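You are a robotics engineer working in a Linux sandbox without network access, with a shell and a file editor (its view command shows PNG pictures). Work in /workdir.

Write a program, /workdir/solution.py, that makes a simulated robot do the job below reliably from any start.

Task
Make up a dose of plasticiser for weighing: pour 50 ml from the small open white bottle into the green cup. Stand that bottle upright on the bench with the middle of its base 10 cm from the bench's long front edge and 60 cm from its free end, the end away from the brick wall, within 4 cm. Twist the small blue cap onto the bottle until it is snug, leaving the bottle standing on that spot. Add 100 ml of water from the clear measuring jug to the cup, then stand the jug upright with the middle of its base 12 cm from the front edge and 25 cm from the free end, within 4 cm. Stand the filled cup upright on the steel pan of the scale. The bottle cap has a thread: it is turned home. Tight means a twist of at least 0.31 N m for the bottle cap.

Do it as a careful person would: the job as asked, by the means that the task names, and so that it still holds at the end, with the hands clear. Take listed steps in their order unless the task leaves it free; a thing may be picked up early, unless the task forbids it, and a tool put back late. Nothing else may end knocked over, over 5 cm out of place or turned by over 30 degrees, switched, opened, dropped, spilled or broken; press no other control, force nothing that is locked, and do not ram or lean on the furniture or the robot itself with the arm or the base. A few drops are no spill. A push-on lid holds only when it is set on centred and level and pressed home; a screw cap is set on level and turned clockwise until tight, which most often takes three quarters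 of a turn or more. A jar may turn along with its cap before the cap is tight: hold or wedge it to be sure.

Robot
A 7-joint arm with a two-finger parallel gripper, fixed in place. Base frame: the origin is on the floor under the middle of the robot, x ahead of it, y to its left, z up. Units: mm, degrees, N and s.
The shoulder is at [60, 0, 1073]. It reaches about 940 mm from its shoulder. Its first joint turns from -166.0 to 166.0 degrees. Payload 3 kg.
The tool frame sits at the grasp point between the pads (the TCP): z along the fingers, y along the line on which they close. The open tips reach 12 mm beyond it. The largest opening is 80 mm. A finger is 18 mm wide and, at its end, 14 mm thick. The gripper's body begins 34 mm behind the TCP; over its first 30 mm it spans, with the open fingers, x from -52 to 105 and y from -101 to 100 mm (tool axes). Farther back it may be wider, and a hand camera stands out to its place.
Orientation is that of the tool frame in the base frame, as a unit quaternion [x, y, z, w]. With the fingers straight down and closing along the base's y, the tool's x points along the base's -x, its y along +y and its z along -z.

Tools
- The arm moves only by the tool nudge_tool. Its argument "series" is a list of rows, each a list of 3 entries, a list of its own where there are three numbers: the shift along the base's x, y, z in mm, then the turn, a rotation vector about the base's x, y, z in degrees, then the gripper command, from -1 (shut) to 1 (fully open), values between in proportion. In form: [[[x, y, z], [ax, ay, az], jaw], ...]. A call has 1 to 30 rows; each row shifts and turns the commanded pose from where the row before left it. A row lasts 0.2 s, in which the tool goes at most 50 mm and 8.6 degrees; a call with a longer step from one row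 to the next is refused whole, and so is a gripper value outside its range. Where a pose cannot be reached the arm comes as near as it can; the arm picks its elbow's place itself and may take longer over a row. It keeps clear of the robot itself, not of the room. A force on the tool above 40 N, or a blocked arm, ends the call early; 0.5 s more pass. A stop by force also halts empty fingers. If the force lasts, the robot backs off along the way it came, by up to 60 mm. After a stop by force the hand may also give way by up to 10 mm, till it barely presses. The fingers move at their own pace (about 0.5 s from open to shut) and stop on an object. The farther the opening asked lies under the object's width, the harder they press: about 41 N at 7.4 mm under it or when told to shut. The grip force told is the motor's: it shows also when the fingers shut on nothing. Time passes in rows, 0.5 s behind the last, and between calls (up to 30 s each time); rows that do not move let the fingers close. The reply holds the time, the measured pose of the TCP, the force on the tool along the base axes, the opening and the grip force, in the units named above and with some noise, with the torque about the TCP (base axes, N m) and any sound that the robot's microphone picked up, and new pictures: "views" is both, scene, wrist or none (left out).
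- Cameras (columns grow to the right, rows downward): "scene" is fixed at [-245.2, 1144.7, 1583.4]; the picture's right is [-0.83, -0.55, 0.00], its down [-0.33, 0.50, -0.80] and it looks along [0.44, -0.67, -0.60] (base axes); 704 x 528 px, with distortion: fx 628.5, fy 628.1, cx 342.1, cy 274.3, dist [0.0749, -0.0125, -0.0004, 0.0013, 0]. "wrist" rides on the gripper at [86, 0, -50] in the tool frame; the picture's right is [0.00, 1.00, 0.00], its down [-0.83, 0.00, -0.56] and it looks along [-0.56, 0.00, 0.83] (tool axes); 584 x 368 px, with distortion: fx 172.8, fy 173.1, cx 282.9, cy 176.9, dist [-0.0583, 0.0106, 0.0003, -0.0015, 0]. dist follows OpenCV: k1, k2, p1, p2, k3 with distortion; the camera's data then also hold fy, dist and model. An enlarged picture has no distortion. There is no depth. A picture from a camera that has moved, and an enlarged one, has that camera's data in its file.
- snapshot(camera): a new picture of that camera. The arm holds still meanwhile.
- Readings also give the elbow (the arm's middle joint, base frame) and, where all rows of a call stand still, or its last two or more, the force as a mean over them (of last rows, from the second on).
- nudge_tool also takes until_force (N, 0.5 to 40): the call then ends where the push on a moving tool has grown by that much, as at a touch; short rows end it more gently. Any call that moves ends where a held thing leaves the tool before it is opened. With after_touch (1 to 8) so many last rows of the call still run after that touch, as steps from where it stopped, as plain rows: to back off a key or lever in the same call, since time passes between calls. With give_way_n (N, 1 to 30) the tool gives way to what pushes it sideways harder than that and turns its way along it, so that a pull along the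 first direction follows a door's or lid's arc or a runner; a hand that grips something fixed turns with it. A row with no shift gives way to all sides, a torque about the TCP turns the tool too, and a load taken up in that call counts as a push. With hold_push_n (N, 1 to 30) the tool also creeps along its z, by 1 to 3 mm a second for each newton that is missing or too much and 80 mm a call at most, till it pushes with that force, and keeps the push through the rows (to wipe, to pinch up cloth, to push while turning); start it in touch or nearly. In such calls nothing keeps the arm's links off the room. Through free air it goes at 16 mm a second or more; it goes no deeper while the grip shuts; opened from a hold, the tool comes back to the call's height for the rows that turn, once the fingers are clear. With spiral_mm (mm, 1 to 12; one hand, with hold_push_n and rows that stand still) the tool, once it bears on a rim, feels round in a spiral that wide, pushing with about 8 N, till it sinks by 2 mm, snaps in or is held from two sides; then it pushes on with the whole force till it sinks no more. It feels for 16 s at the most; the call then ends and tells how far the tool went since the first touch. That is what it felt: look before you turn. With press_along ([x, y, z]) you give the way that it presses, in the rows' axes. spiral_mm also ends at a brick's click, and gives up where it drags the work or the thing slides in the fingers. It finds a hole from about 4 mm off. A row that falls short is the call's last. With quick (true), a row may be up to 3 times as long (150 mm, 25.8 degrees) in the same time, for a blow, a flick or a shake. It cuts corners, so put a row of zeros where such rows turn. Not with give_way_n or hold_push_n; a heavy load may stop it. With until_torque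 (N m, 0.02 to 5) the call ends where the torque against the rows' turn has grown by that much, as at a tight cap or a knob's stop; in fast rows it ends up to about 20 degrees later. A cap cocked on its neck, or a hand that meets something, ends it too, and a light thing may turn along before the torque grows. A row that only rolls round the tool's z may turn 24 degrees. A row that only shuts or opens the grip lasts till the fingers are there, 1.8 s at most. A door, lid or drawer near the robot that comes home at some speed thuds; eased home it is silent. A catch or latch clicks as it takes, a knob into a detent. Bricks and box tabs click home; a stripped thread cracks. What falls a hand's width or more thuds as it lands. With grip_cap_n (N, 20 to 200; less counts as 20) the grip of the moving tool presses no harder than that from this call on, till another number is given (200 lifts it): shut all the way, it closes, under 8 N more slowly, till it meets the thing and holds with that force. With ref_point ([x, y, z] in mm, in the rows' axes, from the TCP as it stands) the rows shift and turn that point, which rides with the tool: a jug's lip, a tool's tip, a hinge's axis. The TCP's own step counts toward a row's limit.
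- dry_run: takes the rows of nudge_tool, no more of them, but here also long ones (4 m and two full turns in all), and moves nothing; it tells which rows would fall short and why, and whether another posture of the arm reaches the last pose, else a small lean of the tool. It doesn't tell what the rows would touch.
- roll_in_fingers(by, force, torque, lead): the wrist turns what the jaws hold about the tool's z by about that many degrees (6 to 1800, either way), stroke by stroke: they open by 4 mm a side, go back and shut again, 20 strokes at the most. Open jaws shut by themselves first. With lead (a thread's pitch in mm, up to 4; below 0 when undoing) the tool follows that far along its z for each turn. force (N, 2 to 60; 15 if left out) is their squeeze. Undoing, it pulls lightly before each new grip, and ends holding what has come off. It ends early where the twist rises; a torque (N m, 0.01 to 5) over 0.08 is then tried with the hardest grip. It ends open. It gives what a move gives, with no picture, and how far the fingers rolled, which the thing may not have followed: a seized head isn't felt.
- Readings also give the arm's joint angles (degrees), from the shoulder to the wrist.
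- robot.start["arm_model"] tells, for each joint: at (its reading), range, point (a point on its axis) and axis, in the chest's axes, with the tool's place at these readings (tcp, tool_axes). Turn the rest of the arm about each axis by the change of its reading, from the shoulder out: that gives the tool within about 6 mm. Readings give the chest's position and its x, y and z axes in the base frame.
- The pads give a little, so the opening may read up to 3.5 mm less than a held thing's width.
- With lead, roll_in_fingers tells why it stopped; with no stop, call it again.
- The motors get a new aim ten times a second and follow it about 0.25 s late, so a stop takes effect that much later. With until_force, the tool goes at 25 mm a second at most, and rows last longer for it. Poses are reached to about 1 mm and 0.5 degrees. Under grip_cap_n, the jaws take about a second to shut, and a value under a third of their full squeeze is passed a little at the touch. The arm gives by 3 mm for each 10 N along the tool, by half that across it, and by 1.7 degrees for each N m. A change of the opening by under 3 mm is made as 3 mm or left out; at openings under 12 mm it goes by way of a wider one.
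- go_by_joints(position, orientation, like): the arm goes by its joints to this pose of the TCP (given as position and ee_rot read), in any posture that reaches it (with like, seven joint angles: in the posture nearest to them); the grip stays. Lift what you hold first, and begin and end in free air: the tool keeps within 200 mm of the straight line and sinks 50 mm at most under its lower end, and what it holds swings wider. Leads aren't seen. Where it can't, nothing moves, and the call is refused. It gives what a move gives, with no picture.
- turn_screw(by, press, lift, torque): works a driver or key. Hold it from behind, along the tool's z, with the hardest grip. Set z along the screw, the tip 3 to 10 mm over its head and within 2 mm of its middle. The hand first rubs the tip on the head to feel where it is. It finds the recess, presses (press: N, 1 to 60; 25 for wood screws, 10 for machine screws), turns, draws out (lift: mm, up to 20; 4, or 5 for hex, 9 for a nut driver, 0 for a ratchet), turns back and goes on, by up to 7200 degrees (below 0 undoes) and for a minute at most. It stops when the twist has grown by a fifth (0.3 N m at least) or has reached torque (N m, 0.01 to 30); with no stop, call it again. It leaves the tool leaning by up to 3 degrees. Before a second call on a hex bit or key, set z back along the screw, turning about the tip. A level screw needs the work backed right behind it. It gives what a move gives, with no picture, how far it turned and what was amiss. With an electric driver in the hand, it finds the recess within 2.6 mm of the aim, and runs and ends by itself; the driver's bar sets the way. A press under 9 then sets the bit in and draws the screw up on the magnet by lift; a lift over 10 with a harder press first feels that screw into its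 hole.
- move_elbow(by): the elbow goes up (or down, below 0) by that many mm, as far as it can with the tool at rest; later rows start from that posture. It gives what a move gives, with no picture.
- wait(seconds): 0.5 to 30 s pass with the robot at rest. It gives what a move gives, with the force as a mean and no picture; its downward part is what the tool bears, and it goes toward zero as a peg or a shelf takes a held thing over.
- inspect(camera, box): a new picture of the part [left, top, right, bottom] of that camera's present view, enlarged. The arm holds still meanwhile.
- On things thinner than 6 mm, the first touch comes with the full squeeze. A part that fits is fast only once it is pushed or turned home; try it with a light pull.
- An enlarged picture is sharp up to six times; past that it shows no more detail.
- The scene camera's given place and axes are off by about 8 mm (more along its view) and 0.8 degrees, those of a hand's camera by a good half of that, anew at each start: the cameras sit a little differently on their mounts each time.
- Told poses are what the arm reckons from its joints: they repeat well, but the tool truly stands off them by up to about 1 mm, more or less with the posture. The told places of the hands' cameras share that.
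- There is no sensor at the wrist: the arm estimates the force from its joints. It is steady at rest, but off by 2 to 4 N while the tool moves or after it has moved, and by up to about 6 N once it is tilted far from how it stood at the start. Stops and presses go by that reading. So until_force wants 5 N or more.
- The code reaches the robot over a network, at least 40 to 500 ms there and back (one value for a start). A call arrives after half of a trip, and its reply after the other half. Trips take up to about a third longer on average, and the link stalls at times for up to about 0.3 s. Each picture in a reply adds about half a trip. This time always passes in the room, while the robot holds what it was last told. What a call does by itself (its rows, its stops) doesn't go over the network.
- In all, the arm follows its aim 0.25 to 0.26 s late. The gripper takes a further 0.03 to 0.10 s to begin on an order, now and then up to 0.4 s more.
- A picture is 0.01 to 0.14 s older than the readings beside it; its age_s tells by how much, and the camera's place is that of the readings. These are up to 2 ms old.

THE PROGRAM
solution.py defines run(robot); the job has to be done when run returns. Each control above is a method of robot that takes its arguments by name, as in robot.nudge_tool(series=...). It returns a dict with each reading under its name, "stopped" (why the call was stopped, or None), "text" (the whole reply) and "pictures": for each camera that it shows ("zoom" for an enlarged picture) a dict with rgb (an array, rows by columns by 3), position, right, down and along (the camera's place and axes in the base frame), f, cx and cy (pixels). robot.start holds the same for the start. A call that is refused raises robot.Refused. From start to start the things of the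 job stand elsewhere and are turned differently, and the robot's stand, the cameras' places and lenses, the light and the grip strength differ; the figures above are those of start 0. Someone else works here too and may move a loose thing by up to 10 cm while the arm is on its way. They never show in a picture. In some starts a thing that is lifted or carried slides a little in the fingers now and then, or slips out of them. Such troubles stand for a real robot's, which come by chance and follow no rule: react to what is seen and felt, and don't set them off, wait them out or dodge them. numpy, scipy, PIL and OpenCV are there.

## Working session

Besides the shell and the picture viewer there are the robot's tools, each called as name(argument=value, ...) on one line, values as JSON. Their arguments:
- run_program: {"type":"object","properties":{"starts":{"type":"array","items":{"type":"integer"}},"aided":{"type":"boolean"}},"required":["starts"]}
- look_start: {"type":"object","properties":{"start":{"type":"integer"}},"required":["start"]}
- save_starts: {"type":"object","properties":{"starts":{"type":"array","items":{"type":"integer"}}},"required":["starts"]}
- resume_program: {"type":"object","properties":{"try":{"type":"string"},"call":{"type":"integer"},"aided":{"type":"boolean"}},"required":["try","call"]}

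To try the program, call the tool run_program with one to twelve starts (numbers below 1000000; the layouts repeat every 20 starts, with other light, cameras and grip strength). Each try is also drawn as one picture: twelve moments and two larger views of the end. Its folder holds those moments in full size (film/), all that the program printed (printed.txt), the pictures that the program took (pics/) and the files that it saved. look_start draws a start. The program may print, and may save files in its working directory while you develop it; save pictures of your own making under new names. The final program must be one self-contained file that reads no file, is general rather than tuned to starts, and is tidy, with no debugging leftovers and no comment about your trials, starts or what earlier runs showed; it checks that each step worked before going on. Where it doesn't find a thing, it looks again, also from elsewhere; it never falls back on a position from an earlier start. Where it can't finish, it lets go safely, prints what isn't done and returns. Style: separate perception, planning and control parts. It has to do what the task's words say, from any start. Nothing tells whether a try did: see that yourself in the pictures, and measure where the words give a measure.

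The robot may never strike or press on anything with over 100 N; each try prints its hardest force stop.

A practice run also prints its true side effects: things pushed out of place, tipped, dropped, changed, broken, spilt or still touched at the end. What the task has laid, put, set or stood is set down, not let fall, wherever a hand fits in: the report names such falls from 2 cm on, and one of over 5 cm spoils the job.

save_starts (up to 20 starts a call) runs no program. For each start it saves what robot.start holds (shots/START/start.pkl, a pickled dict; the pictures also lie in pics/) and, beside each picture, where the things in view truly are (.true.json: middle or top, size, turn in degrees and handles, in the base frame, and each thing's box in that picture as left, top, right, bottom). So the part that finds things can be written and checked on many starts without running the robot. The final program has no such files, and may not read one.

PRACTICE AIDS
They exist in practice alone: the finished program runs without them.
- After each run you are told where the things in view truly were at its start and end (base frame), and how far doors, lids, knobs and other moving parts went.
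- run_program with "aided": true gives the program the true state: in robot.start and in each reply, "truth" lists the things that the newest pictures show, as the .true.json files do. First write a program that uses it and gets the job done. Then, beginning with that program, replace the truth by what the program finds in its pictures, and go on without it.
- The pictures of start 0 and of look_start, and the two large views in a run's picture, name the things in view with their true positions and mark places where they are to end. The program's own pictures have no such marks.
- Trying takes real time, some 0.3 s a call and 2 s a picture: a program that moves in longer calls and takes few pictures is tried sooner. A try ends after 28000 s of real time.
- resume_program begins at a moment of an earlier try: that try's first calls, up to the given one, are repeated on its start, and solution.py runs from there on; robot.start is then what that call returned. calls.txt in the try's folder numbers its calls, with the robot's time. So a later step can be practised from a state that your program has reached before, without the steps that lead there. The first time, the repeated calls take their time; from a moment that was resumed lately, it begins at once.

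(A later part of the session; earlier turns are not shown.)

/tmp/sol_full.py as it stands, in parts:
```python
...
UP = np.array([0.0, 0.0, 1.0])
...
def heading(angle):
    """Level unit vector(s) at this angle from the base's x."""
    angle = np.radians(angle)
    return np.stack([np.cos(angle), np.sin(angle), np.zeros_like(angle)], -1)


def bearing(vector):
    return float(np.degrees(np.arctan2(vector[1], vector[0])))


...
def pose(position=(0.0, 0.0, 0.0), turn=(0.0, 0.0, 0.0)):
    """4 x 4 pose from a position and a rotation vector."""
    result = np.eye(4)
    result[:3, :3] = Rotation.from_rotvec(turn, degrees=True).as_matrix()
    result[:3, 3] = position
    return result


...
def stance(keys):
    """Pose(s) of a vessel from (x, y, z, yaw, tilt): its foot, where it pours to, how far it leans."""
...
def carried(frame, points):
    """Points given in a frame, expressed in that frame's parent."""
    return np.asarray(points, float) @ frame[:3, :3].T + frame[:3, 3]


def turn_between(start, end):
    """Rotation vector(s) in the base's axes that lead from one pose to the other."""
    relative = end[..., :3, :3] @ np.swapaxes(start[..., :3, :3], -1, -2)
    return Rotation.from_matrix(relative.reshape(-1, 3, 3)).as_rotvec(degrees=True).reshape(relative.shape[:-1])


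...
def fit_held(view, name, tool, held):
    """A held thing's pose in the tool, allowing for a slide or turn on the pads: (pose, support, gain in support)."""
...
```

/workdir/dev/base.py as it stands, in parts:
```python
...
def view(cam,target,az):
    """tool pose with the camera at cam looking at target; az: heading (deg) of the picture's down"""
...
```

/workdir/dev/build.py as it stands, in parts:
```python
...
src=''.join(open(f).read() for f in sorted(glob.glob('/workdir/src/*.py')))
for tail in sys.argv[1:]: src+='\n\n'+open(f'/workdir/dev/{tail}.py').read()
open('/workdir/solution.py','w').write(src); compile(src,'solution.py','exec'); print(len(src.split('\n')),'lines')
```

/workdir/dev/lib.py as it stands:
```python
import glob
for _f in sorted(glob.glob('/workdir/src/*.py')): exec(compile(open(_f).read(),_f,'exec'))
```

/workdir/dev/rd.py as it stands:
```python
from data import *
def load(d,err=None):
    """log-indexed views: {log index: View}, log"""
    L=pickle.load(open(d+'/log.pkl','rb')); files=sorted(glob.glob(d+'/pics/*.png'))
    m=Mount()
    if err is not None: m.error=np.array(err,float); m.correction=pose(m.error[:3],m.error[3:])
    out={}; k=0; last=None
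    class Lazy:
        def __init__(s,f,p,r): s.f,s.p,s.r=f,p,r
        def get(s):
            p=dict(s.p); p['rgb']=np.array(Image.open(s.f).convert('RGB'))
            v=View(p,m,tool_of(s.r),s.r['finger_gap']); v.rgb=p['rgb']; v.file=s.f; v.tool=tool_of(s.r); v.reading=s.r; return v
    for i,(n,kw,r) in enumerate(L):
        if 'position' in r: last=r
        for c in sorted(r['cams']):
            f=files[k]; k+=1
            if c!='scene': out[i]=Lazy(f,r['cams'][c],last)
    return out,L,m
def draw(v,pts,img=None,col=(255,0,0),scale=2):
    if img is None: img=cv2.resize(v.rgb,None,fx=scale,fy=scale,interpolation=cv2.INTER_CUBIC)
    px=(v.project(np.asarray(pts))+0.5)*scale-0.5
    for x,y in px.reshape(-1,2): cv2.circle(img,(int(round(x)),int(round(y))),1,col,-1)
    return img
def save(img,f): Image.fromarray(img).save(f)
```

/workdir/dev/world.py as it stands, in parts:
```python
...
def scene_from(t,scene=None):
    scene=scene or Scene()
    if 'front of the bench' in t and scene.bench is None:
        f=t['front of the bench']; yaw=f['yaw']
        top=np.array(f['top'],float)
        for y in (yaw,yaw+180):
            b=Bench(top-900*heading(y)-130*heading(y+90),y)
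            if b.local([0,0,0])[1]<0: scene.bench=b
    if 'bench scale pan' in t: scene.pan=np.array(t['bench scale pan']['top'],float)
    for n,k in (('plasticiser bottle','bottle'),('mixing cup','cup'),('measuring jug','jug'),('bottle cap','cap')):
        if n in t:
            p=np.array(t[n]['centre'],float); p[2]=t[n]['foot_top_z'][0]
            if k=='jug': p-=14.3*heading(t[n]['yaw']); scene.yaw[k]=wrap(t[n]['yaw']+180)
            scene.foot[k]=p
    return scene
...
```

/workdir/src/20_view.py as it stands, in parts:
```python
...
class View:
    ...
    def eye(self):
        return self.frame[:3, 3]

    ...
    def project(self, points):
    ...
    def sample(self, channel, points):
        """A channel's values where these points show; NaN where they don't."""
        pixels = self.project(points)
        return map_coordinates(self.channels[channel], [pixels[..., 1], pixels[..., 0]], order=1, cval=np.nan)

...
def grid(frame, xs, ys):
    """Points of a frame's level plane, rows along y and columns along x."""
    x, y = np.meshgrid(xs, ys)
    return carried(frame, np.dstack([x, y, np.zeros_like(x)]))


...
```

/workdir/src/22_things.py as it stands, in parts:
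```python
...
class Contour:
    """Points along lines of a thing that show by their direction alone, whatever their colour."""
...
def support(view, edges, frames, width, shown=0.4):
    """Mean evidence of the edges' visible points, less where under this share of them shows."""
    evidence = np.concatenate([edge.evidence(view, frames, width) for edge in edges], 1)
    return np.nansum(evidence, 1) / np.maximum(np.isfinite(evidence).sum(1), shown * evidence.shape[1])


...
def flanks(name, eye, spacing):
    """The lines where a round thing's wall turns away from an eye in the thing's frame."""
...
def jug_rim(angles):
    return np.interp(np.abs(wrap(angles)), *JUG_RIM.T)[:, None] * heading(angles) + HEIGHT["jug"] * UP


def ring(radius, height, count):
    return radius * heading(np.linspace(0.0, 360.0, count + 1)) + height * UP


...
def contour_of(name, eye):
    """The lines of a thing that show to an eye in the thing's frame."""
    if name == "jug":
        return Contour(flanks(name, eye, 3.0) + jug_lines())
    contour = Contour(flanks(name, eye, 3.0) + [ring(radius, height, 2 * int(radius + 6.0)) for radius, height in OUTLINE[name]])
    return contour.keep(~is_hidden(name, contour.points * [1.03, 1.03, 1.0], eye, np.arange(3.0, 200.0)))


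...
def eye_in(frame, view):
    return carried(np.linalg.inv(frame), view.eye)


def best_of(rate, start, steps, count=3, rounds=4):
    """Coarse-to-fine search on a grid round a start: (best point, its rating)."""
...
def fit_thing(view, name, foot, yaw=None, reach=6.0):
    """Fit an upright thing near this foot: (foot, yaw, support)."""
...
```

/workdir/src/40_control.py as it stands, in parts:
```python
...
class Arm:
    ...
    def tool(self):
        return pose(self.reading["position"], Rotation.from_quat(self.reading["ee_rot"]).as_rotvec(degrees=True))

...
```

```bash
cd /workdir && cat > /tmp/h2.py <<'E'
import sys; sys.path.insert(0,'/workdir/dev')
from rd import *
d=sys.argv[1]; idx=[int(x) for x in sys.argv[2:]]
V,L,m=load(d,np.load(d+'/mount.npy'))
S=pickle.load(open(d+'/state.pkl','rb'))
ims=[]
for i in idx:
    _,name,held=[h for h in S['held'] if h[0]<=i+3][-1]
    held=S.get('nominal',{}).get(name,held)
    v=V[i].get(); f=v.tool@held
    c=contour_of(name,eye_in(f,v))
    raw=cv2.resize(v.rgb,None,fx=1.35,fy=1.35,interpolation=cv2.INTER_CUBIC)
    im=draw(v,carried(f,c.points)[::2],raw.copy(),scale=1.35); cv2.putText(im,str(i),(4,14),0,0.5,(255,255,0),1)
    ims.append(np.hstack([raw,im]))
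save(np.vstack(ims),'/tmp/o.png')
E
python3 /tmp/h2.py runs/026_start4 73 83 101
```

```text
(no output)
```

View /tmp/o.png

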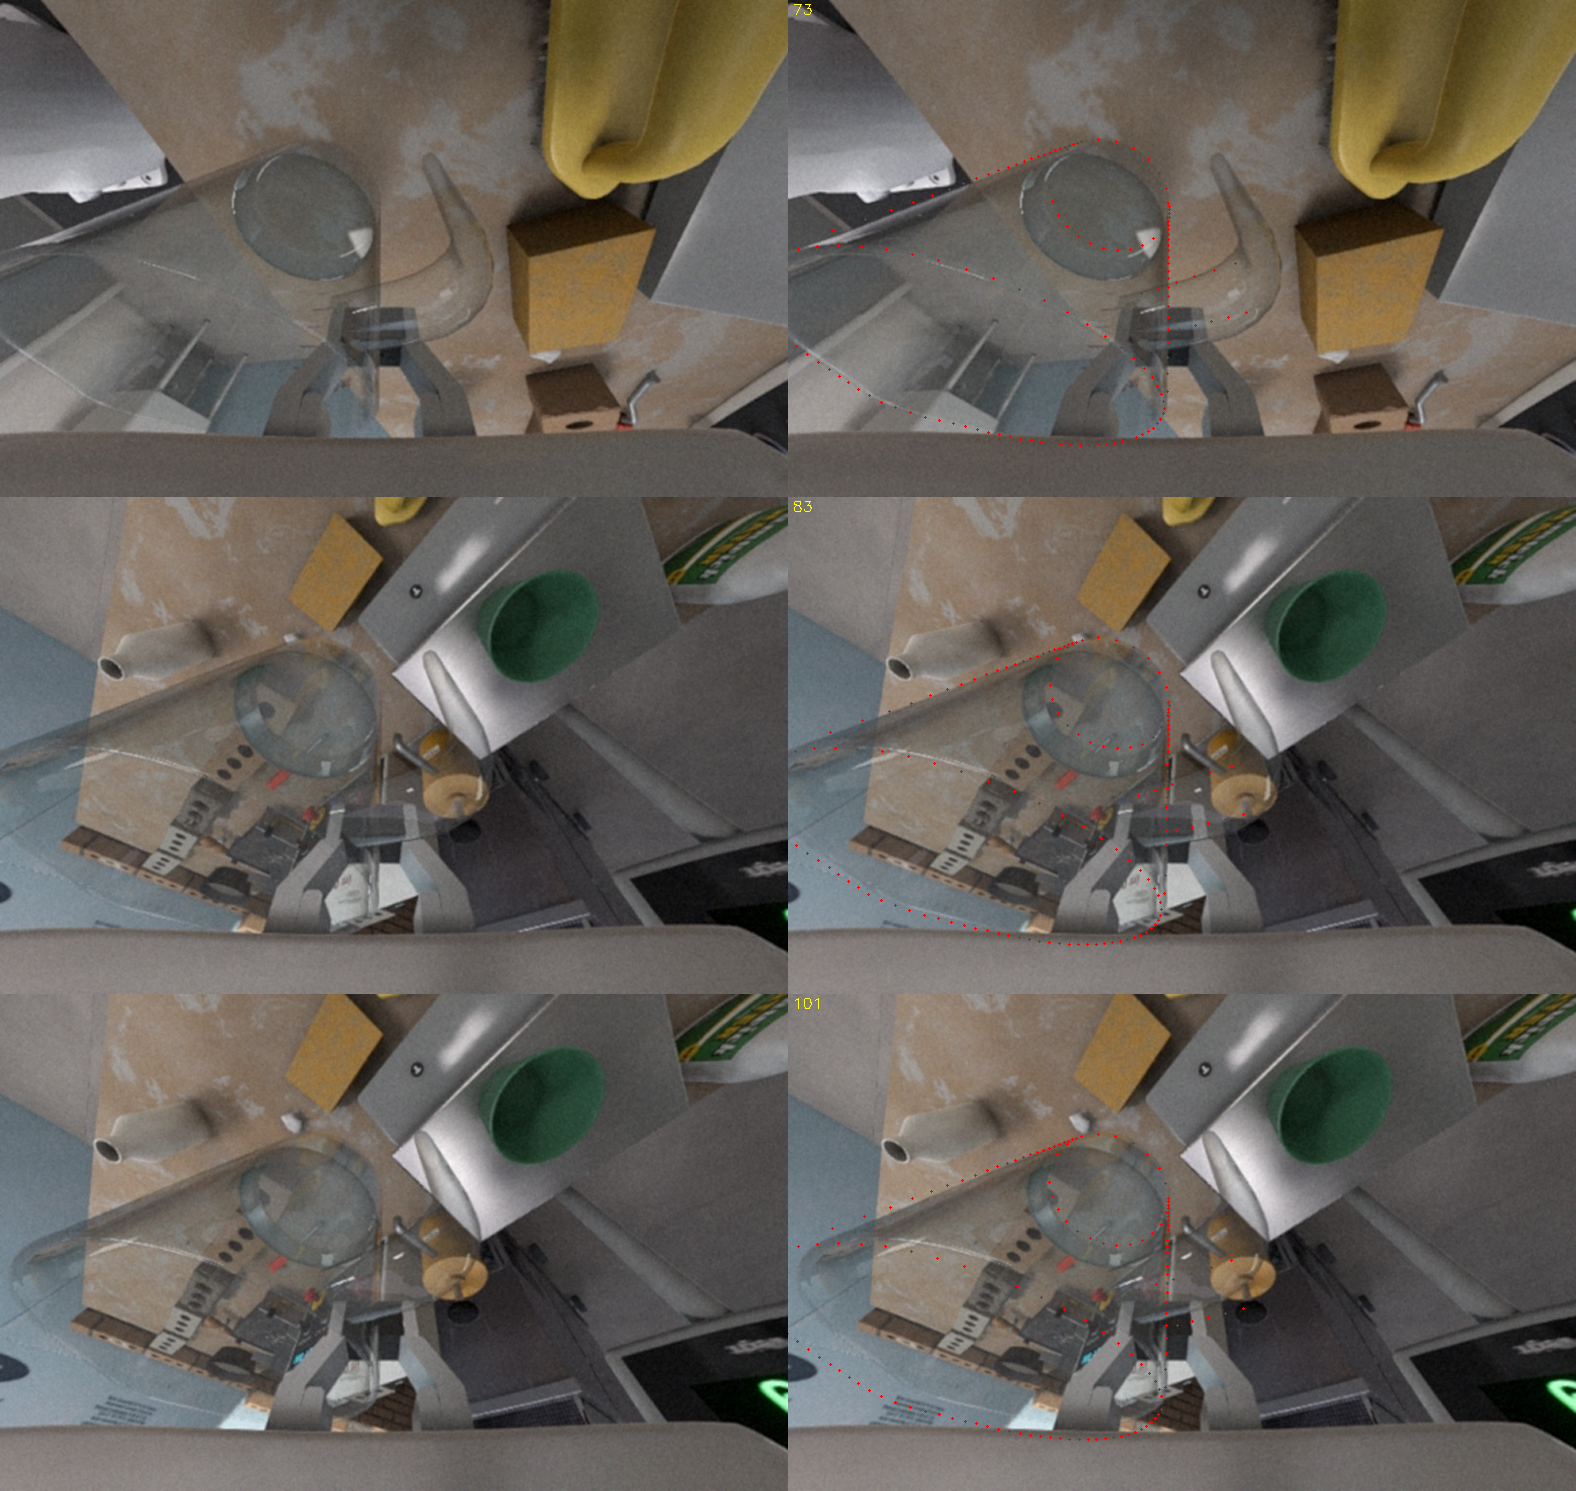

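```bash
cd /workdir && cat > dev/heldset.py <<'E'
from rd import *
TN={'jug':'measuring jug','bottle':'plasticiser bottle'}
MID={'jug':np.array([-16.0,0,72.5]),'bottle':np.array([0,0,82.5])}
def slide(p): return pose(p[:3],[0,p[3],0])
def sets(dirs,name):
    """[(label, nominal held, [(idx, view, true slide)])]"""
    out=[]
    for d in dirs:
        V,L,m=load(d,np.load(d+'/mount.npy')); N=[l.split() for l in open(d+'/notes.txt')]
        S=pickle.load(open(d+'/state.pkl','rb'))
        grasps=[(h[0],h[2]) for h in S['held'] if h[1]==name]
        idx=[int(n[0]) for n in N if n[1]=='held' and n[2]==name]
        for g,(i0,held) in enumerate(grasps):
            end=grasps[g+1][0]-4 if g+1<len(grasps) else 1e9
            items=[];base=None
            for i in idx:
                if not i0-4<=i<end: continue
                t=[x for x in L[i][2].get('truth') or [] if x['name']==TN[name]]
                v=V[i].get()
                if not t: continue
                t=t[0]
                def miss(p,b):
                    f=v.tool@slide([p[0],0,p[1],p[2]])@b
                    tilt=np.degrees(np.arccos(np.clip(f[2,2],-1,1)))
                    return np.r_[carried(f,MID[name])-t['centre'],(tilt-t['tilt'])*1.0,0.02*p[:2]]
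                if base is None:
                    f=v.tool@held; f2=f.copy()
                    if name=='jug' and 'yaw' in t: f2=stance([0,0,0,t['yaw']+180,0.])
                    f2[:3,3]+=t['centre']-carried(f2,MID[name]); base=np.linalg.inv(v.tool)@f2
                p=min((least_squares(miss,[0,0,s],args=(base,)) for s in (-4,4)),key=lambda r:r.cost).x
                items.append((i,v,p))
            if items: out.append((d[-11:]+f'/{g}',held,items))
    return out
E
cat > /tmp/i2.py <<'E'
import sys; sys.path.insert(0,'/workdir/dev')
from heldset import *
D=['runs/019_start21','runs/019_start26','runs/026_start4','runs/026_start10']
S=sets(D,'jug')
for lab,held,items in S:
    print(lab,len(items),' '.join(f'{i}:{p[0]:.0f},{p[1]:.0f},{p[2]:.0f}' for i,v,p in items[::max(1,len(items)//16)]))
lab,held,items=S[2]; v=items[0][1]; f=v.tool@held
ims=[]
for lab,held,items in S:
    v=items[0][1]; f=v.tool@held
    im=cv2.resize(v.rgb,None,fx=3,fy=3,interpolation=cv2.INTER_CUBIC)
    pts=[np.array([x,y,z]) for x in (-89,-102.5) for y in (-10,10) for z in np.arange(27,139,6.)]
    im=draw(v,carried(f,pts),im,scale=3); c=(v.project(carried(f,[-90,0,100.]))*3).astype(int)
    ims.append(np.clip(cv2.getRectSubPix(im,(400,560),(float(c[0]),float(c[1])))*1.4,0,255).astype(np.uint8))
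save(np.hstack(ims),'/tmp/o.png')
E
python3 /tmp/i2.py
```

```text
019_start21/0 12 231:-0,-0,-0 235:0,-0,-1 242:0,1,0 249:-0,0,-0 256:0,0,-0 263:1,-1,-1 270:0,0,-1 277:1,0,-1 284:-0,-1,-1 291:1,0,-1 295:-1,1,1 297:0,0,-1
019_start26/0 13 388:-0,-0,-0 392:1,-0,0 399:0,1,-2 406:0,2,-2 413:0,2,-2 421:1,3,-4 428:1,2,-5 435:1,2,-5 443:2,4,-6 450:1,3,-6 457:2,3,-6 461:0,4,-5 463:1,4,-5
/026_start4/0 51 73:0,0,-0 101:1,5,0 126:0,7,-1 150:1,6,-2 174:0,7,-2 199:-0,7,-3 224:0,8,-3 248:0,8,-4 273:1,8,-5 297:1,8,-5 321:0,8,-5 347:-0,8,-5 371:-0,9,-5 395:1,9,-5 419:-0,8,-5 443:-0,8,-5 467:-0,8,-5
026_start10/0 29 84:-0,-0,0 94:-1,-1,1 102:1,-1,1 110:-1,-1,2 118:-0,-1,3 126:0,-1,3 135:-0,-0,4 143:1,-1,4 151:0,-0,5 159:0,-1,6 167:0,-0,6 175:0,-0,7 184:2,1,6 192:4,0,5 200:6,1,4 208:6,1,4 216:7,2,4 224:8,1,3 233:1,-0,10 241:2,0,10 249:4,-0,9 257:4,-1,9 265:6,0,8 273:6,-0,8 281:6,0,8 289:6,1,8 297:6,-0,8 305:8,1,7 313:8,1,7
```

View /tmp/o.png

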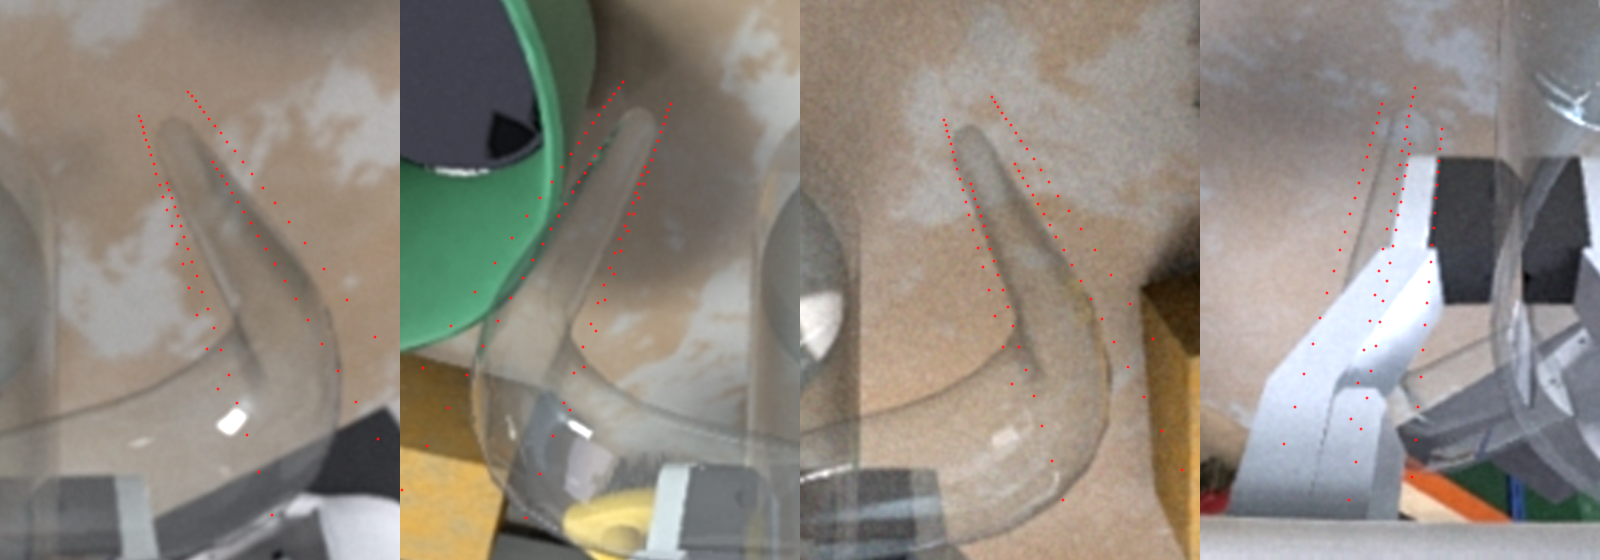

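```bash
cd /workdir && cat > /tmp/i3.py <<'E'
import sys,time; sys.path.insert(0,'/workdir/dev')
from heldset import *
import lib
D=['runs/019_start21','runs/019_start26','runs/026_start4','runs/026_start10']
S=sets(D,'jug')
def tube(eye):
    c=np.array([-95.0,0,0]); a=bearing(eye-c); out=[]
    for s in (-1,1):
        r=heading(a+s*85)*[6.0,8.0,0]; out.append(np.linspace(c+r+35*UP,c+r+115*UP,28))
    return out
def mk(var):
    def cont(name,eye):
        L=flanks(name,eye,3.0)+[jug_rim(np.linspace(0,360,145))]
        if 'f' in var: L+=[ring(50.,1.,48)]
        if 'h' in var: L+=[np.linspace([-90.0, y, 132.0], [-62.0, y, 132.0], 12) for y in (-9.0, 9.0)]
        if 't' in var: L+=tube(eye)
        return Contour(L)
    return cont
def params(a,b):
    s=a@np.linalg.inv(b); return np.r_[s[0,3],s[2,3],turn_between(b,a)[1]]
for var in sys.argv[1:]:
    lib.contour_of=mk(var)
    print('==',var)
    for lab,held,items in S:
        first,r0,_=lib.fit_held(items[0][1],'jug',items[0][1].tool,held)
        E=[];R=[]
        for i,v,p in items[1::2]:
            f,r,g=lib.fit_held(v,'jug',v.tool,first); E.append(params(f,first)-p); R.append((r,g))
        E=np.array(E); R=np.array(R)
        print(lab,'first',params(first,held).round(1),round(r0,2),'bias',E.mean(0).round(1),'sd',E.std(0).round(1),'max',np.abs(E).max(0).round(1),'rating',R[:,0].min().round(2),R[:,0].mean().round(2))
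E
python3 /tmp/i3.py fh h '' t
```

```text
== fh
019_start21/0 first [-0.7 -0.  -1.7] 0.44 bias [-0.6  0.3  0.9] sd [0.7 0.3 0.7] max [1.7 0.6 2. ] rating 0.47 0.48
019_start26/0 first [-0.   0.3 -0.2] 0.51 bias [-2.9  1.1 -0.9] sd [1.4 0.7 0.6] max [4.3 2.  1.6] rating 0.5 0.52
/026_start4/0 first [-2.5  1.  -1.2] 0.51 bias [0.1 0.3 1.2] sd [0.6 3.3 0.8] max [ 1.1 15.6  4.1] rating 0.37 0.41
026_start10/0 first [ 0.4  2.4 -0.3] 0.53 bias [-3.3 -2.3  2.3] sd [3.4 5.5 2.8] max [ 8.7 15.8  8. ] rating 0.5 0.55
== h
019_start21/0 first [-0.7 -0.  -1.7] 0.54 bias [0.2 0.1 1.5] sd [0.8 0.3 0.6] max [1.6 0.5 2. ] rating 0.52 0.54
019_start26/0 first [ -9.4 -15.2   6.1] 0.61 bias [  2.5 -12.5  -1.3] sd [5.  3.3 2.7] max [ 9.6 17.2  6.5] rating 0.45 0.51
/026_start4/0 first [-2.7  1.  -1.1] 0.58 bias [0.3 0.8 0.9] sd [0.7 0.7 0.7] max [1.8 1.9 2.4] rating 0.4 0.45
026_start10/0 first [0.4 2.3 0. ] 0.62 bias [-3.6 -0.9  2.4] sd [3.6 3.3 3.1] max [ 9.5 12.7  7.5] rating 0.55 0.61
== 
019_start21/0 first [-0.7  0.3 -1.7] 0.54 bias [0.2 0.  1.5] sd [0.9 0.2 0.7] max [1.7 0.2 2. ] rating 0.55 0.6
019_start26/0 first [ -8.9 -15.2   6.1] 0.69 bias [  7.4 -10.4  -5.5] sd [1.3 3.  3.1] max [ 9.5 15.5  7.9] rating 0.53 0.58
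/026_start4/0 first [-1.1  1.7 -0.2] 0.61 bias [-3.  -7.8  2.4] sd [3.4 9.6 3.1] max [11.1 22.8 10.2] rating 0.42 0.49
026_start10/0 first [0.4 2.3 0. ] 0.62 bias [-3.6 -0.9  2.4] sd [3.6 3.3 3.1] max [ 9.5 12.7  7.5] rating 0.55 0.61
== t
019_start21/0 first [ 0.3 -0.3 -1.5] 0.53 bias [-0.2 -0.2  1.2] sd [0.4 0.6 0.8] max [0.7 1.4 2. ] rating 0.5 0.51
019_start26/0 first [ 0.3 -0.3 -0.2] 0.57 bias [-2.9  1.4 -0.5] sd [1.6 1.  0.6] max [4.5 2.8 1.2] rating 0.54 0.57
/026_start4/0 first [-2.3  1.  -1.1] 0.57 bias [ 0.7 -1.2  1.7] sd [0.6 3.6 0.5] max [ 1.6 18.8  3.4] rating 0.49 0.53
026_start10/0 first [0.4 2.3 0. ] 0.62 bias [-3.6 -1.   2.1] sd [3.8 3.3 3.1] max [ 9.3 12.7  7.5] rating 0.55 0.6
```

```bash
cd /workdir && cat > /tmp/i4.py <<'E'
import sys,time; sys.path.insert(0,'/workdir/dev')
from heldset import *
import lib
exec(open('/tmp/i3.py').read().split("def tube")[1].join(["def tube",""]).split("for var in")[0])
D=['runs/019_start21','runs/019_start26','runs/026_start4','runs/026_start10']
S=sets(D,'jug')
def slid(tried,held):
    frames = np.tile(np.eye(4), (len(tried), 1, 1))
    frames[:, :3, :3] = Rotation.from_rotvec(tried[:, 3:] * [0.0, 1.0, 0.0], degrees=True).as_matrix()
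    frames[:, :3, 3] = tried[:, :3]
    return frames @ held
def fit(view,cont,held,last,first,pen):
    tool=view.tool
    def rater(near,scale):
        contour=cont('jug',eye_in(tool@slid(near[None],held)[0],view))
        return lambda t: support(view,[contour],tool@slid(t,held),scale,0.3)-pen*np.linalg.norm((t-last)*[1,2,1,0.6],axis=1)-0.05*np.maximum(-t[:,2]-(3 if first else 1),0)
    found=[last] if first else [best_of(rater(last,6.0),np.array([0,0,8.,0]),[2.5,0,2.,2.5],5,1)[0],last]
    for scale, steps in ((2.5, [1.0, 0.6*first, 1.0, 0.8]), (1.2, [0.35, 0.3*first, 0.35, 0.3])):
        found = [best_of(rater(each, scale), each, steps, 2, 1)[0] for each in found]
    ratings=[float(rater(e,1.2)(e[None])[0]) for e in found+[last]]
    b=int(np.argmax(ratings[:-1])); return found[b],ratings[b],ratings[b]-ratings[-1]
for var in sys.argv[1:]:
    var,pen=var.split(','); pen=float(pen); cont=mk(var)
    print('==',var,pen)
    for lab,held,items in S:
        p0,r0,_=fit(items[0][1],cont,held,np.zeros(4),True,pen); first=slid(p0[None],held)[0]
        E=[];R=[];last=np.zeros(4)
        for i,v,p in items[1:]:
            q,r,g=fit(v,cont,first,last,False,pen); E.append(q[[0,2,3]]-p); R.append((r,g))
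            if g>0.04: last=q
        E=np.array(E); R=np.array(R)
        print(lab,'first',p0.round(1),round(r0,2),'bias',E.mean(0).round(1),'sd',E.std(0).round(1),'max',np.abs(E).max(0).round(1),'rating',R[:,0].min().round(2),R[:,0].mean().round(2),'end',q.round(1))
E
python3 /tmp/i4.py ht,0.004 ht,0.008 > /tmp/o1.txt & python3 /tmp/i4.py h,0.004 t,0.004 > /tmp/o2.txt; wait; cat /tmp/o1.txt /tmp/o2.txt
```

```text
== ht 0.004
019_start21/0 first [ 1.4  0.6 -0.4 -0.2] 0.52 bias [-1.1 -0.2 -0.2] sd [0.8 0.4 0.8] max [3.4 0.8 1.9] rating 0.44 0.47 end [-3.2  0.   0.6 -2.3]
019_start26/0 first [ 0.4 -0.3  0.  -0.2] 0.53 bias [-3.2  1.3 -0.6] sd [1.5 0.8 0.7] max [5.  2.7 2.2] rating 0.48 0.53 end [ 0.4  0.   4.  -6.2]
/026_start4/0 first [-2.4  0.   1.  -1.1] 0.55 bias [0.5 0.  1.3] sd [0.5 0.6 0.4] max [1.5 1.8 2.2] rating 0.42 0.47 end [ 1.4  0.   7.6 -4.2]
026_start10/0 first [0.4 1.5 2.4 0. ] 0.6 bias [-3.5 -0.   2.5] sd [3.3 0.8 3.1] max [9.7 1.4 7.8] rating 0.58 0.61 end [-0.8  0.  -0.4 14.7]
== ht 0.008
019_start21/0 first [ 1.4  0.6 -0.4 -0.2] 0.51 bias [-1.1 -0.2 -0.2] sd [0.8 0.4 0.8] max [3.4 0.8 1.9] rating 0.43 0.46 end [-3.2  0.   0.6 -2.3]
019_start26/0 first [ 0.4  0.   0.  -0.2] 0.53 bias [-3.3  1.4 -0.5] sd [1.6 0.9 0.5] max [5.  3.4 1.2] rating 0.46 0.52 end [ 0.4  0.   4.  -6.2]
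/026_start4/0 first [-1.3  0.   0.6 -1.1] 0.54 bias [-0.5  0.3  1.3] sd [0.5 0.5 0.4] max [1.8 2.  2.2] rating 0.41 0.47 end [ 0.4  0.   8.  -4.2]
026_start10/0 first [0.4 1.5 2.4 0. ] 0.59 bias [-3.5 -0.   2.5] sd [3.3 0.8 3.1] max [9.7 1.4 7.8] rating 0.58 0.61 end [-0.8  0.  -0.4 14.7]
== h 0.004
019_start21/0 first [-0.7 -0.3  0.  -1.6] 0.53 bias [0.4 0.  1.2] sd [1.1 0.4 0.9] max [2.3 0.6 2. ] rating 0.5 0.53 end [-2.   0.   1.  -0.3]
019_start26/0 first [ 0.   0.6  0.4 -0.2] 0.58 bias [-3.4  1.2 -0.4] sd [1.6 0.8 0.5] max [5.3 2.7 1.3] rating 0.51 0.55 end [ 0.4  0.   4.  -6.1]
/026_start4/0 first [-2.4 -0.3  1.  -1.1] 0.57 bias [0.3 0.4 1. ] sd [0.5 0.6 0.6] max [1.3 2.1 2.4] rating 0.38 0.44 end [ 1.4  0.   7.6 -4.4]
026_start10/0 first [0.4 1.5 2.4 0. ] 0.6 bias [-3.6 -0.   2.5] sd [3.2 0.8 3.1] max [8.8 1.5 7.8] rating 0.59 0.62 end [-0.8  0.  -0.4 14.7]
== t 0.004
019_start21/0 first [ 1.4  0.6 -0.4 -0.2] 0.51 bias [-1.1  0.  -0.3] sd [0.9 0.4 0.8] max [3.6 0.9 1.8] rating 0.44 0.5 end [-3.4  0.   1.4 -2.5]
019_start26/0 first [ 0.4 -0.3  0.  -0.2] 0.56 bias [-3.4  1.  -0.3] sd [1.4 1.  0.7] max [5.  2.7 2.2] rating 0.52 0.57 end [ 0.4  0.   4.  -6.1]
/026_start4/0 first [-2.4  0.   1.  -1.1] 0.56 bias [ 0.5 -0.1  1.3] sd [0.5 0.5 0.3] max [1.5 1.4 1.9] rating 0.46 0.51 end [ 1.4  0.   7.6 -4.3]
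026_start10/0 first [0.4 1.5 2.4 0. ] 0.6 bias [-3.5 -0.   2.5] sd [3.3 0.8 3.1] max [9.7 1.4 7.8] rating 0.58 0.61 end [-0.8  0.  -0.4 14.7]
```

```bash
cd /workdir && for d in runs/019_start21 runs/019_start26 runs/017_start5 runs/016_start24; do echo $d $(grep close $d/notes.txt | cut -d' ' -f3,5,6 | tr '\n' ';'); done; cat > /tmp/d3.py <<'E'
import sys; sys.path.insert(0,'/workdir/dev')
from rd import *
d='runs/026_start10'
L=pickle.load(open(d+'/log.pkl','rb')); files=sorted(glob.glob(d+'/pics/*.png'))
F={};k=0
for i,(n,kw,r) in enumerate(L):
    for c in sorted(r['cams']): F[i]=files[k]; k+=1
N=[l.split() for l in open(d+'/notes.txt')]
ims=[]; lv=None
for n in N:
    if n[1]=='level': lv=n[2]; li=int(n[0])
    if n[1]=='DISPLAY' and int(n[0])>180:
        im=np.array(Image.open(F[int(n[0])]).convert('RGB')); h,w=im.shape[:2]
        im=cv2.resize(im[int(h*.14):int(h*.5),int(w*.35):int(w*.72)],(260,210)); cv2.putText(im,f'{n[0]} {lv}',(2,200),0,0.6,(255,255,0),1); ims.append(im)
ims.append(cv2.resize(np.array(Image.open(F[li]).convert('RGB')),(260,210)))
while len(ims)%6: ims.append(0*ims[0])
save(np.vstack([np.hstack(ims[k:k+6]) for k in range(0,len(ims),6)]),'/tmp/o.png')
E
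python3 /tmp/d3.py; tail -5 runs/026_start10/notes.txt
```

```text
runs/019_start21 bottle 68.3 32.7;cap 36.6 33.1;jug 4.6 32.9;cup 2.1 33.2;
runs/019_start26 bottle 69.8 23.6;bottle 69.8 24.5;cap 37.2 23.7;jug 4.5 24.0;cup 3.4 23.7;
runs/017_start5 bottle 68.8 27.6;cap 37.1 28.2;
runs/016_start24
313 held jug [-0.8  0.   0. ] 3.9 0.55 0.12
313 SLID
315  fit cup [-0.2  0.1] 0.0 0.75
315 level 4.5 0.0
316 DISPLAYgrep: runs/016_start24/notes.txt: No such file or directory
```

View /tmp/o.png

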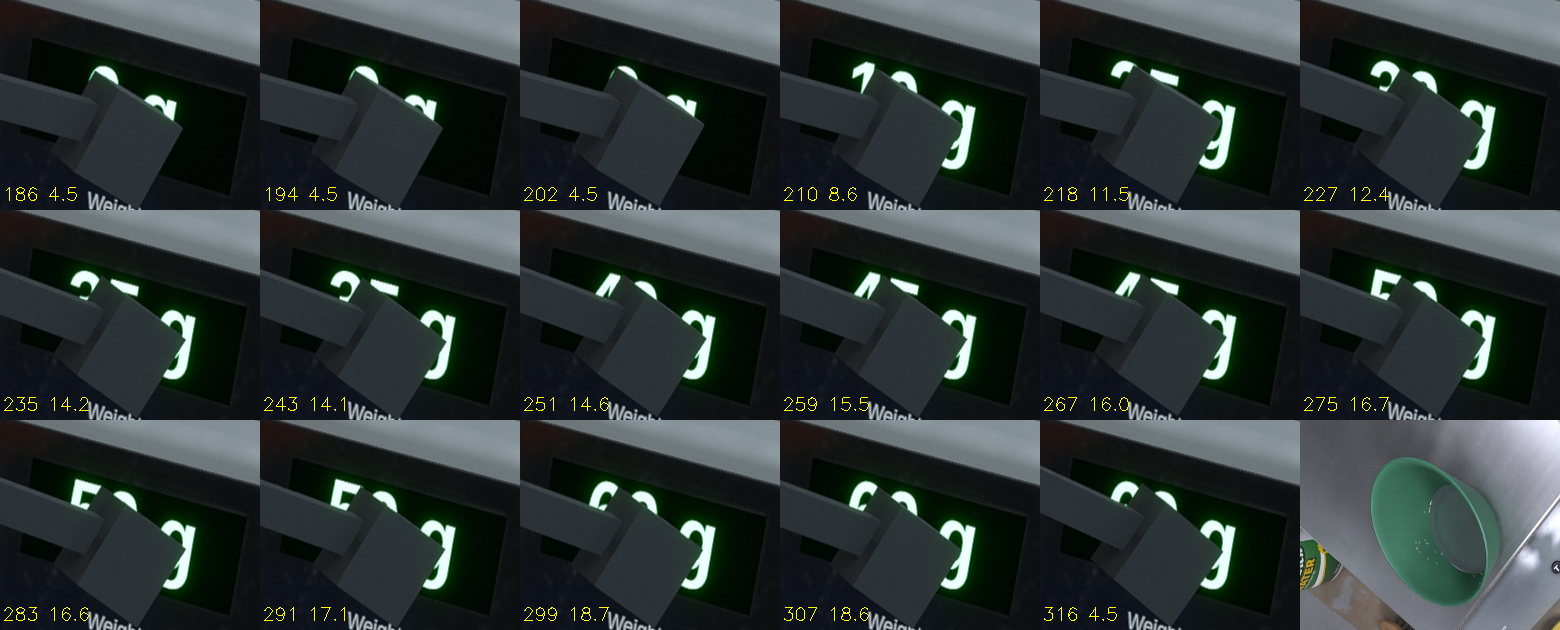

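```bash
cd /workdir && cat > /tmp/w.py <<'E'
import sys; sys.path.insert(0,'/workdir/dev')
from rd import *
import matplotlib; matplotlib.use('Agg'); import matplotlib.pyplot as plt
D=['026_start4','026_start10','024_start6','019_start21','019_start26','022_start26']
fig,ax=plt.subplots(3,len(D),figsize=(17,10))
for k,d in enumerate(D):
    d='runs/'+d
    V,L,m=load(d,np.load(d+'/mount.npy')); N=[l.split() for l in open(d+'/notes.txt')]
    lev=[(int(n[0]),float(n[2])) for n in N if n[1]=='level']
    emp=[i for i,l in lev if l==4.5][:4]; full=[i for i,l in lev if l>9]; full=full[:1]+full[len(full)//3:len(full)//3+1]+full[-1:]
    for j,i in enumerate(emp+full+([lev[-1][0]] if 'start10' in d else [])):
        v=V[i].get(); t=[x for x in L[i][2]['truth'] if x['name']=='mixing cup'][0]
        foot=np.r_[t['centre'][:2],t['foot_top_z'][0]]; f,_,r=fit_thing(v,'cup',foot,reach=6)
        hs=np.arange(-4,42,0.1); ways=heading(bearing(f-v.eye)+np.arange(-50,50.1,2)); rad=36.8+0.153*(hs-4.5)
        P=f+rad[:,None,None]*ways+hs[:,None,None]*UP
        li=v.sample('light',P); g=v.sample('green',P)
        if i in emp:
            ax[1,k].plot(hs,np.nanmedian(li-np.nanmean(li[50:150],0),1))
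            if j==0: ax[0,k].imshow(li[:240],aspect='auto',origin='lower',extent=(-50,50,-4,20),cmap='gray'); ax[0,k].set_title(d[5:]+f' {np.hypot(*(v.eye-f)[:2]):.0f}')
            if j==0: ax[2,k].plot(hs,np.nanmedian(g,1),'k')
        else: ax[2,k].plot(hs,np.nanmedian(g,1))
    ax[1,k].set_xlim(-4,16); ax[1,k].set_ylim(-.4,.4); ax[1,k].grid(); ax[2,k].grid()
plt.tight_layout(); plt.savefig('/tmp/o.png',dpi=90)
E
python3 /tmp/w.py
```

```text
Traceback (most recent call last):
  File "/tmp/w.py", line 3, in <module>
    import matplotlib; matplotlib.use('Agg'); import matplotlib.pyplot as plt
    ^^^^^^^^^^^^^^^^^
ModuleNotFoundError: No module named 'matplotlib'
```

View /tmp/o.png

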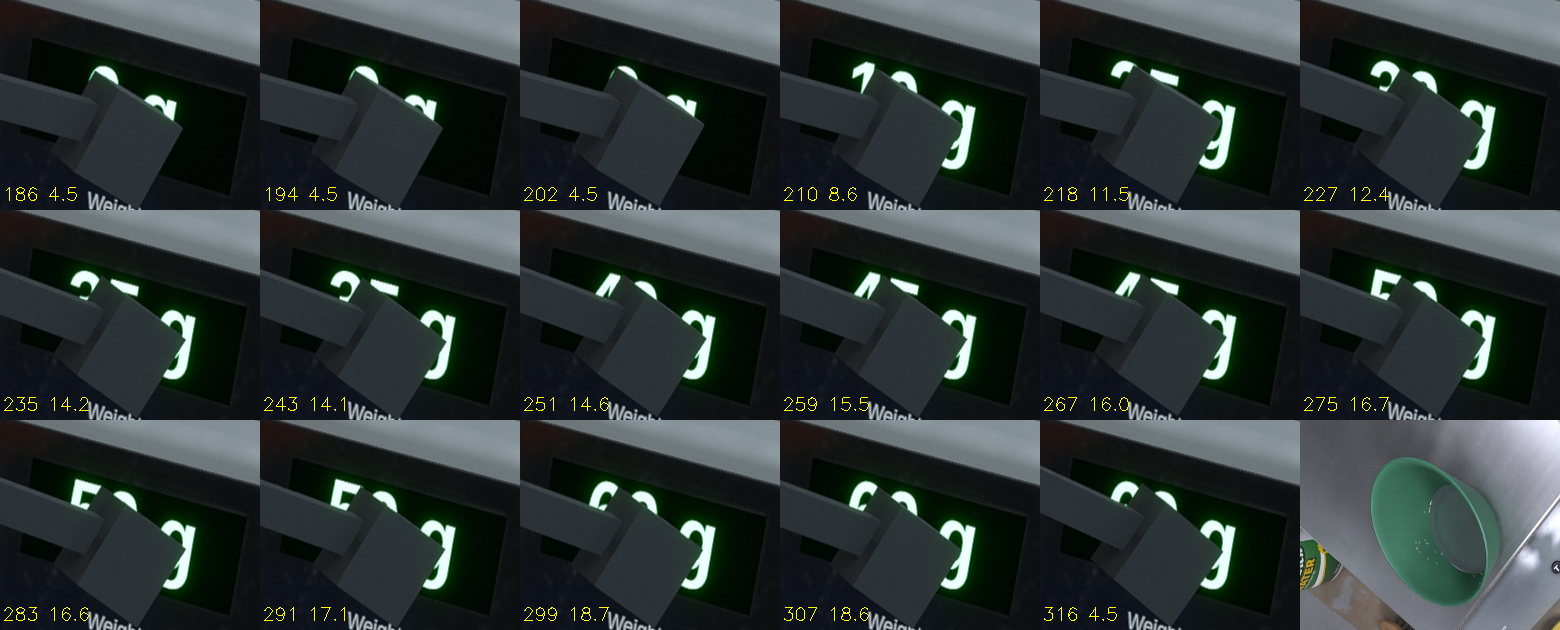

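```bash
cd /workdir && cat > dev/plot.py <<'E'
import numpy as np, cv2
COL=[(0,0,0),(220,0,0),(0,150,0),(0,0,220),(200,120,0),(160,0,160),(0,160,160),(120,120,120)]
def plot(curves,xl,yl,size=(260,260),xs=5,ys=0.2,title=''):
    im=np.full((size[1],size[0],3),255,np.uint8)
    X=lambda x:(np.asarray(x)-xl[0])/(xl[1]-xl[0])*size[0]; Y=lambda y:size[1]-(np.asarray(y)-yl[0])/(yl[1]-yl[0])*size[1]
    for x in np.arange(np.ceil(xl[0]/xs)*xs,xl[1],xs): cv2.line(im,(int(X(x)),0),(int(X(x)),size[1]),(220,220,220)); cv2.putText(im,f'{x:g}',(int(X(x)),size[1]-3),0,0.33,(0,0,0))
    for y in np.arange(np.ceil(yl[0]/ys)*ys,yl[1],ys): cv2.line(im,(0,int(Y(y))),(size[0],int(Y(y))),(220,220,220)); cv2.putText(im,f'{round(y,3):g}',(0,int(Y(y))),0,0.33,(0,0,0))
    for k,(x,y) in enumerate(curves):
        x,y=np.asarray(x,float),np.asarray(y,float); ok=np.isfinite(y); cv2.polylines(im,[np.c_[X(x[ok]),Y(y[ok])].astype(np.int32)],False,COL[k%8],1,cv2.LINE_AA)
    cv2.putText(im,title,(30,12),0,0.42,(0,0,0)); cv2.rectangle(im,(0,0),(size[0]-1,size[1]-1),(0,0,0)); return im
E
cat > /tmp/w.py <<'E'
import sys; sys.path.insert(0,'/workdir/dev')
from rd import *
from plot import plot
import warnings; warnings.simplefilter('ignore')
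D=['026_start4','026_start10','024_start6','019_start21','019_start26']
cols=[]
for k,d in enumerate(D):
    d='runs/'+d
    V,L,m=load(d,np.load(d+'/mount.npy')); N=[l.split() for l in open(d+'/notes.txt')]
    lev=[(int(n[0]),float(n[2])) for n in N if n[1]=='level']
    emp=[i for i,l in lev if l==4.5][:4]; full=[i for i,l in lev if l>9]; full=full[:1]+full[len(full)//3:len(full)//3+1]+full[-1:]
    A=[];B=[]
    for j,i in enumerate(emp+full+([lev[-1][0]] if 'start10' in d else [])):
        v=V[i].get(); t=[x for x in L[i][2]['truth'] if x['name']=='mixing cup'][0]
        foot=np.r_[t['centre'][:2],t['foot_top_z'][0]]; f,_,r=fit_thing(v,'cup',foot,reach=6)
        hs=np.arange(-4,42,0.1); ways=heading(bearing(f-v.eye)+np.arange(-50,50.1,2)); rad=36.8+0.153*(hs-4.5)
        P=f+rad[:,None,None]*ways+hs[:,None,None]*UP
        li=v.sample('light',P); g=v.sample('green',P)
        if i in emp:
            A.append((hs,np.nanmedian(li-np.nanmean(li[50:150],0),1)))
            if j==0: top=cv2.cvtColor(cv2.resize(np.clip((li[:200][::-1]-np.nanmean(li[:200]))*200+128,0,255).astype(np.uint8),(310,200)),cv2.COLOR_GRAY2RGB); B.append((hs,np.nanmedian(g,1))); T=d[5:]+f' {np.hypot(*(v.eye-f)[:2]):.0f}'
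        else: B.append((hs,np.nanmedian(g,1)))
    cols.append(np.vstack([top,plot(A,(-4,16),(-.4,.4),(310,260),2,0.1,T),plot(B,(-4,42),(-.4,.8),(310,300))]))
save(np.hstack(cols),'/tmp/o.png')
E
python3 /tmp/w.py
```

```text
(no output)
```

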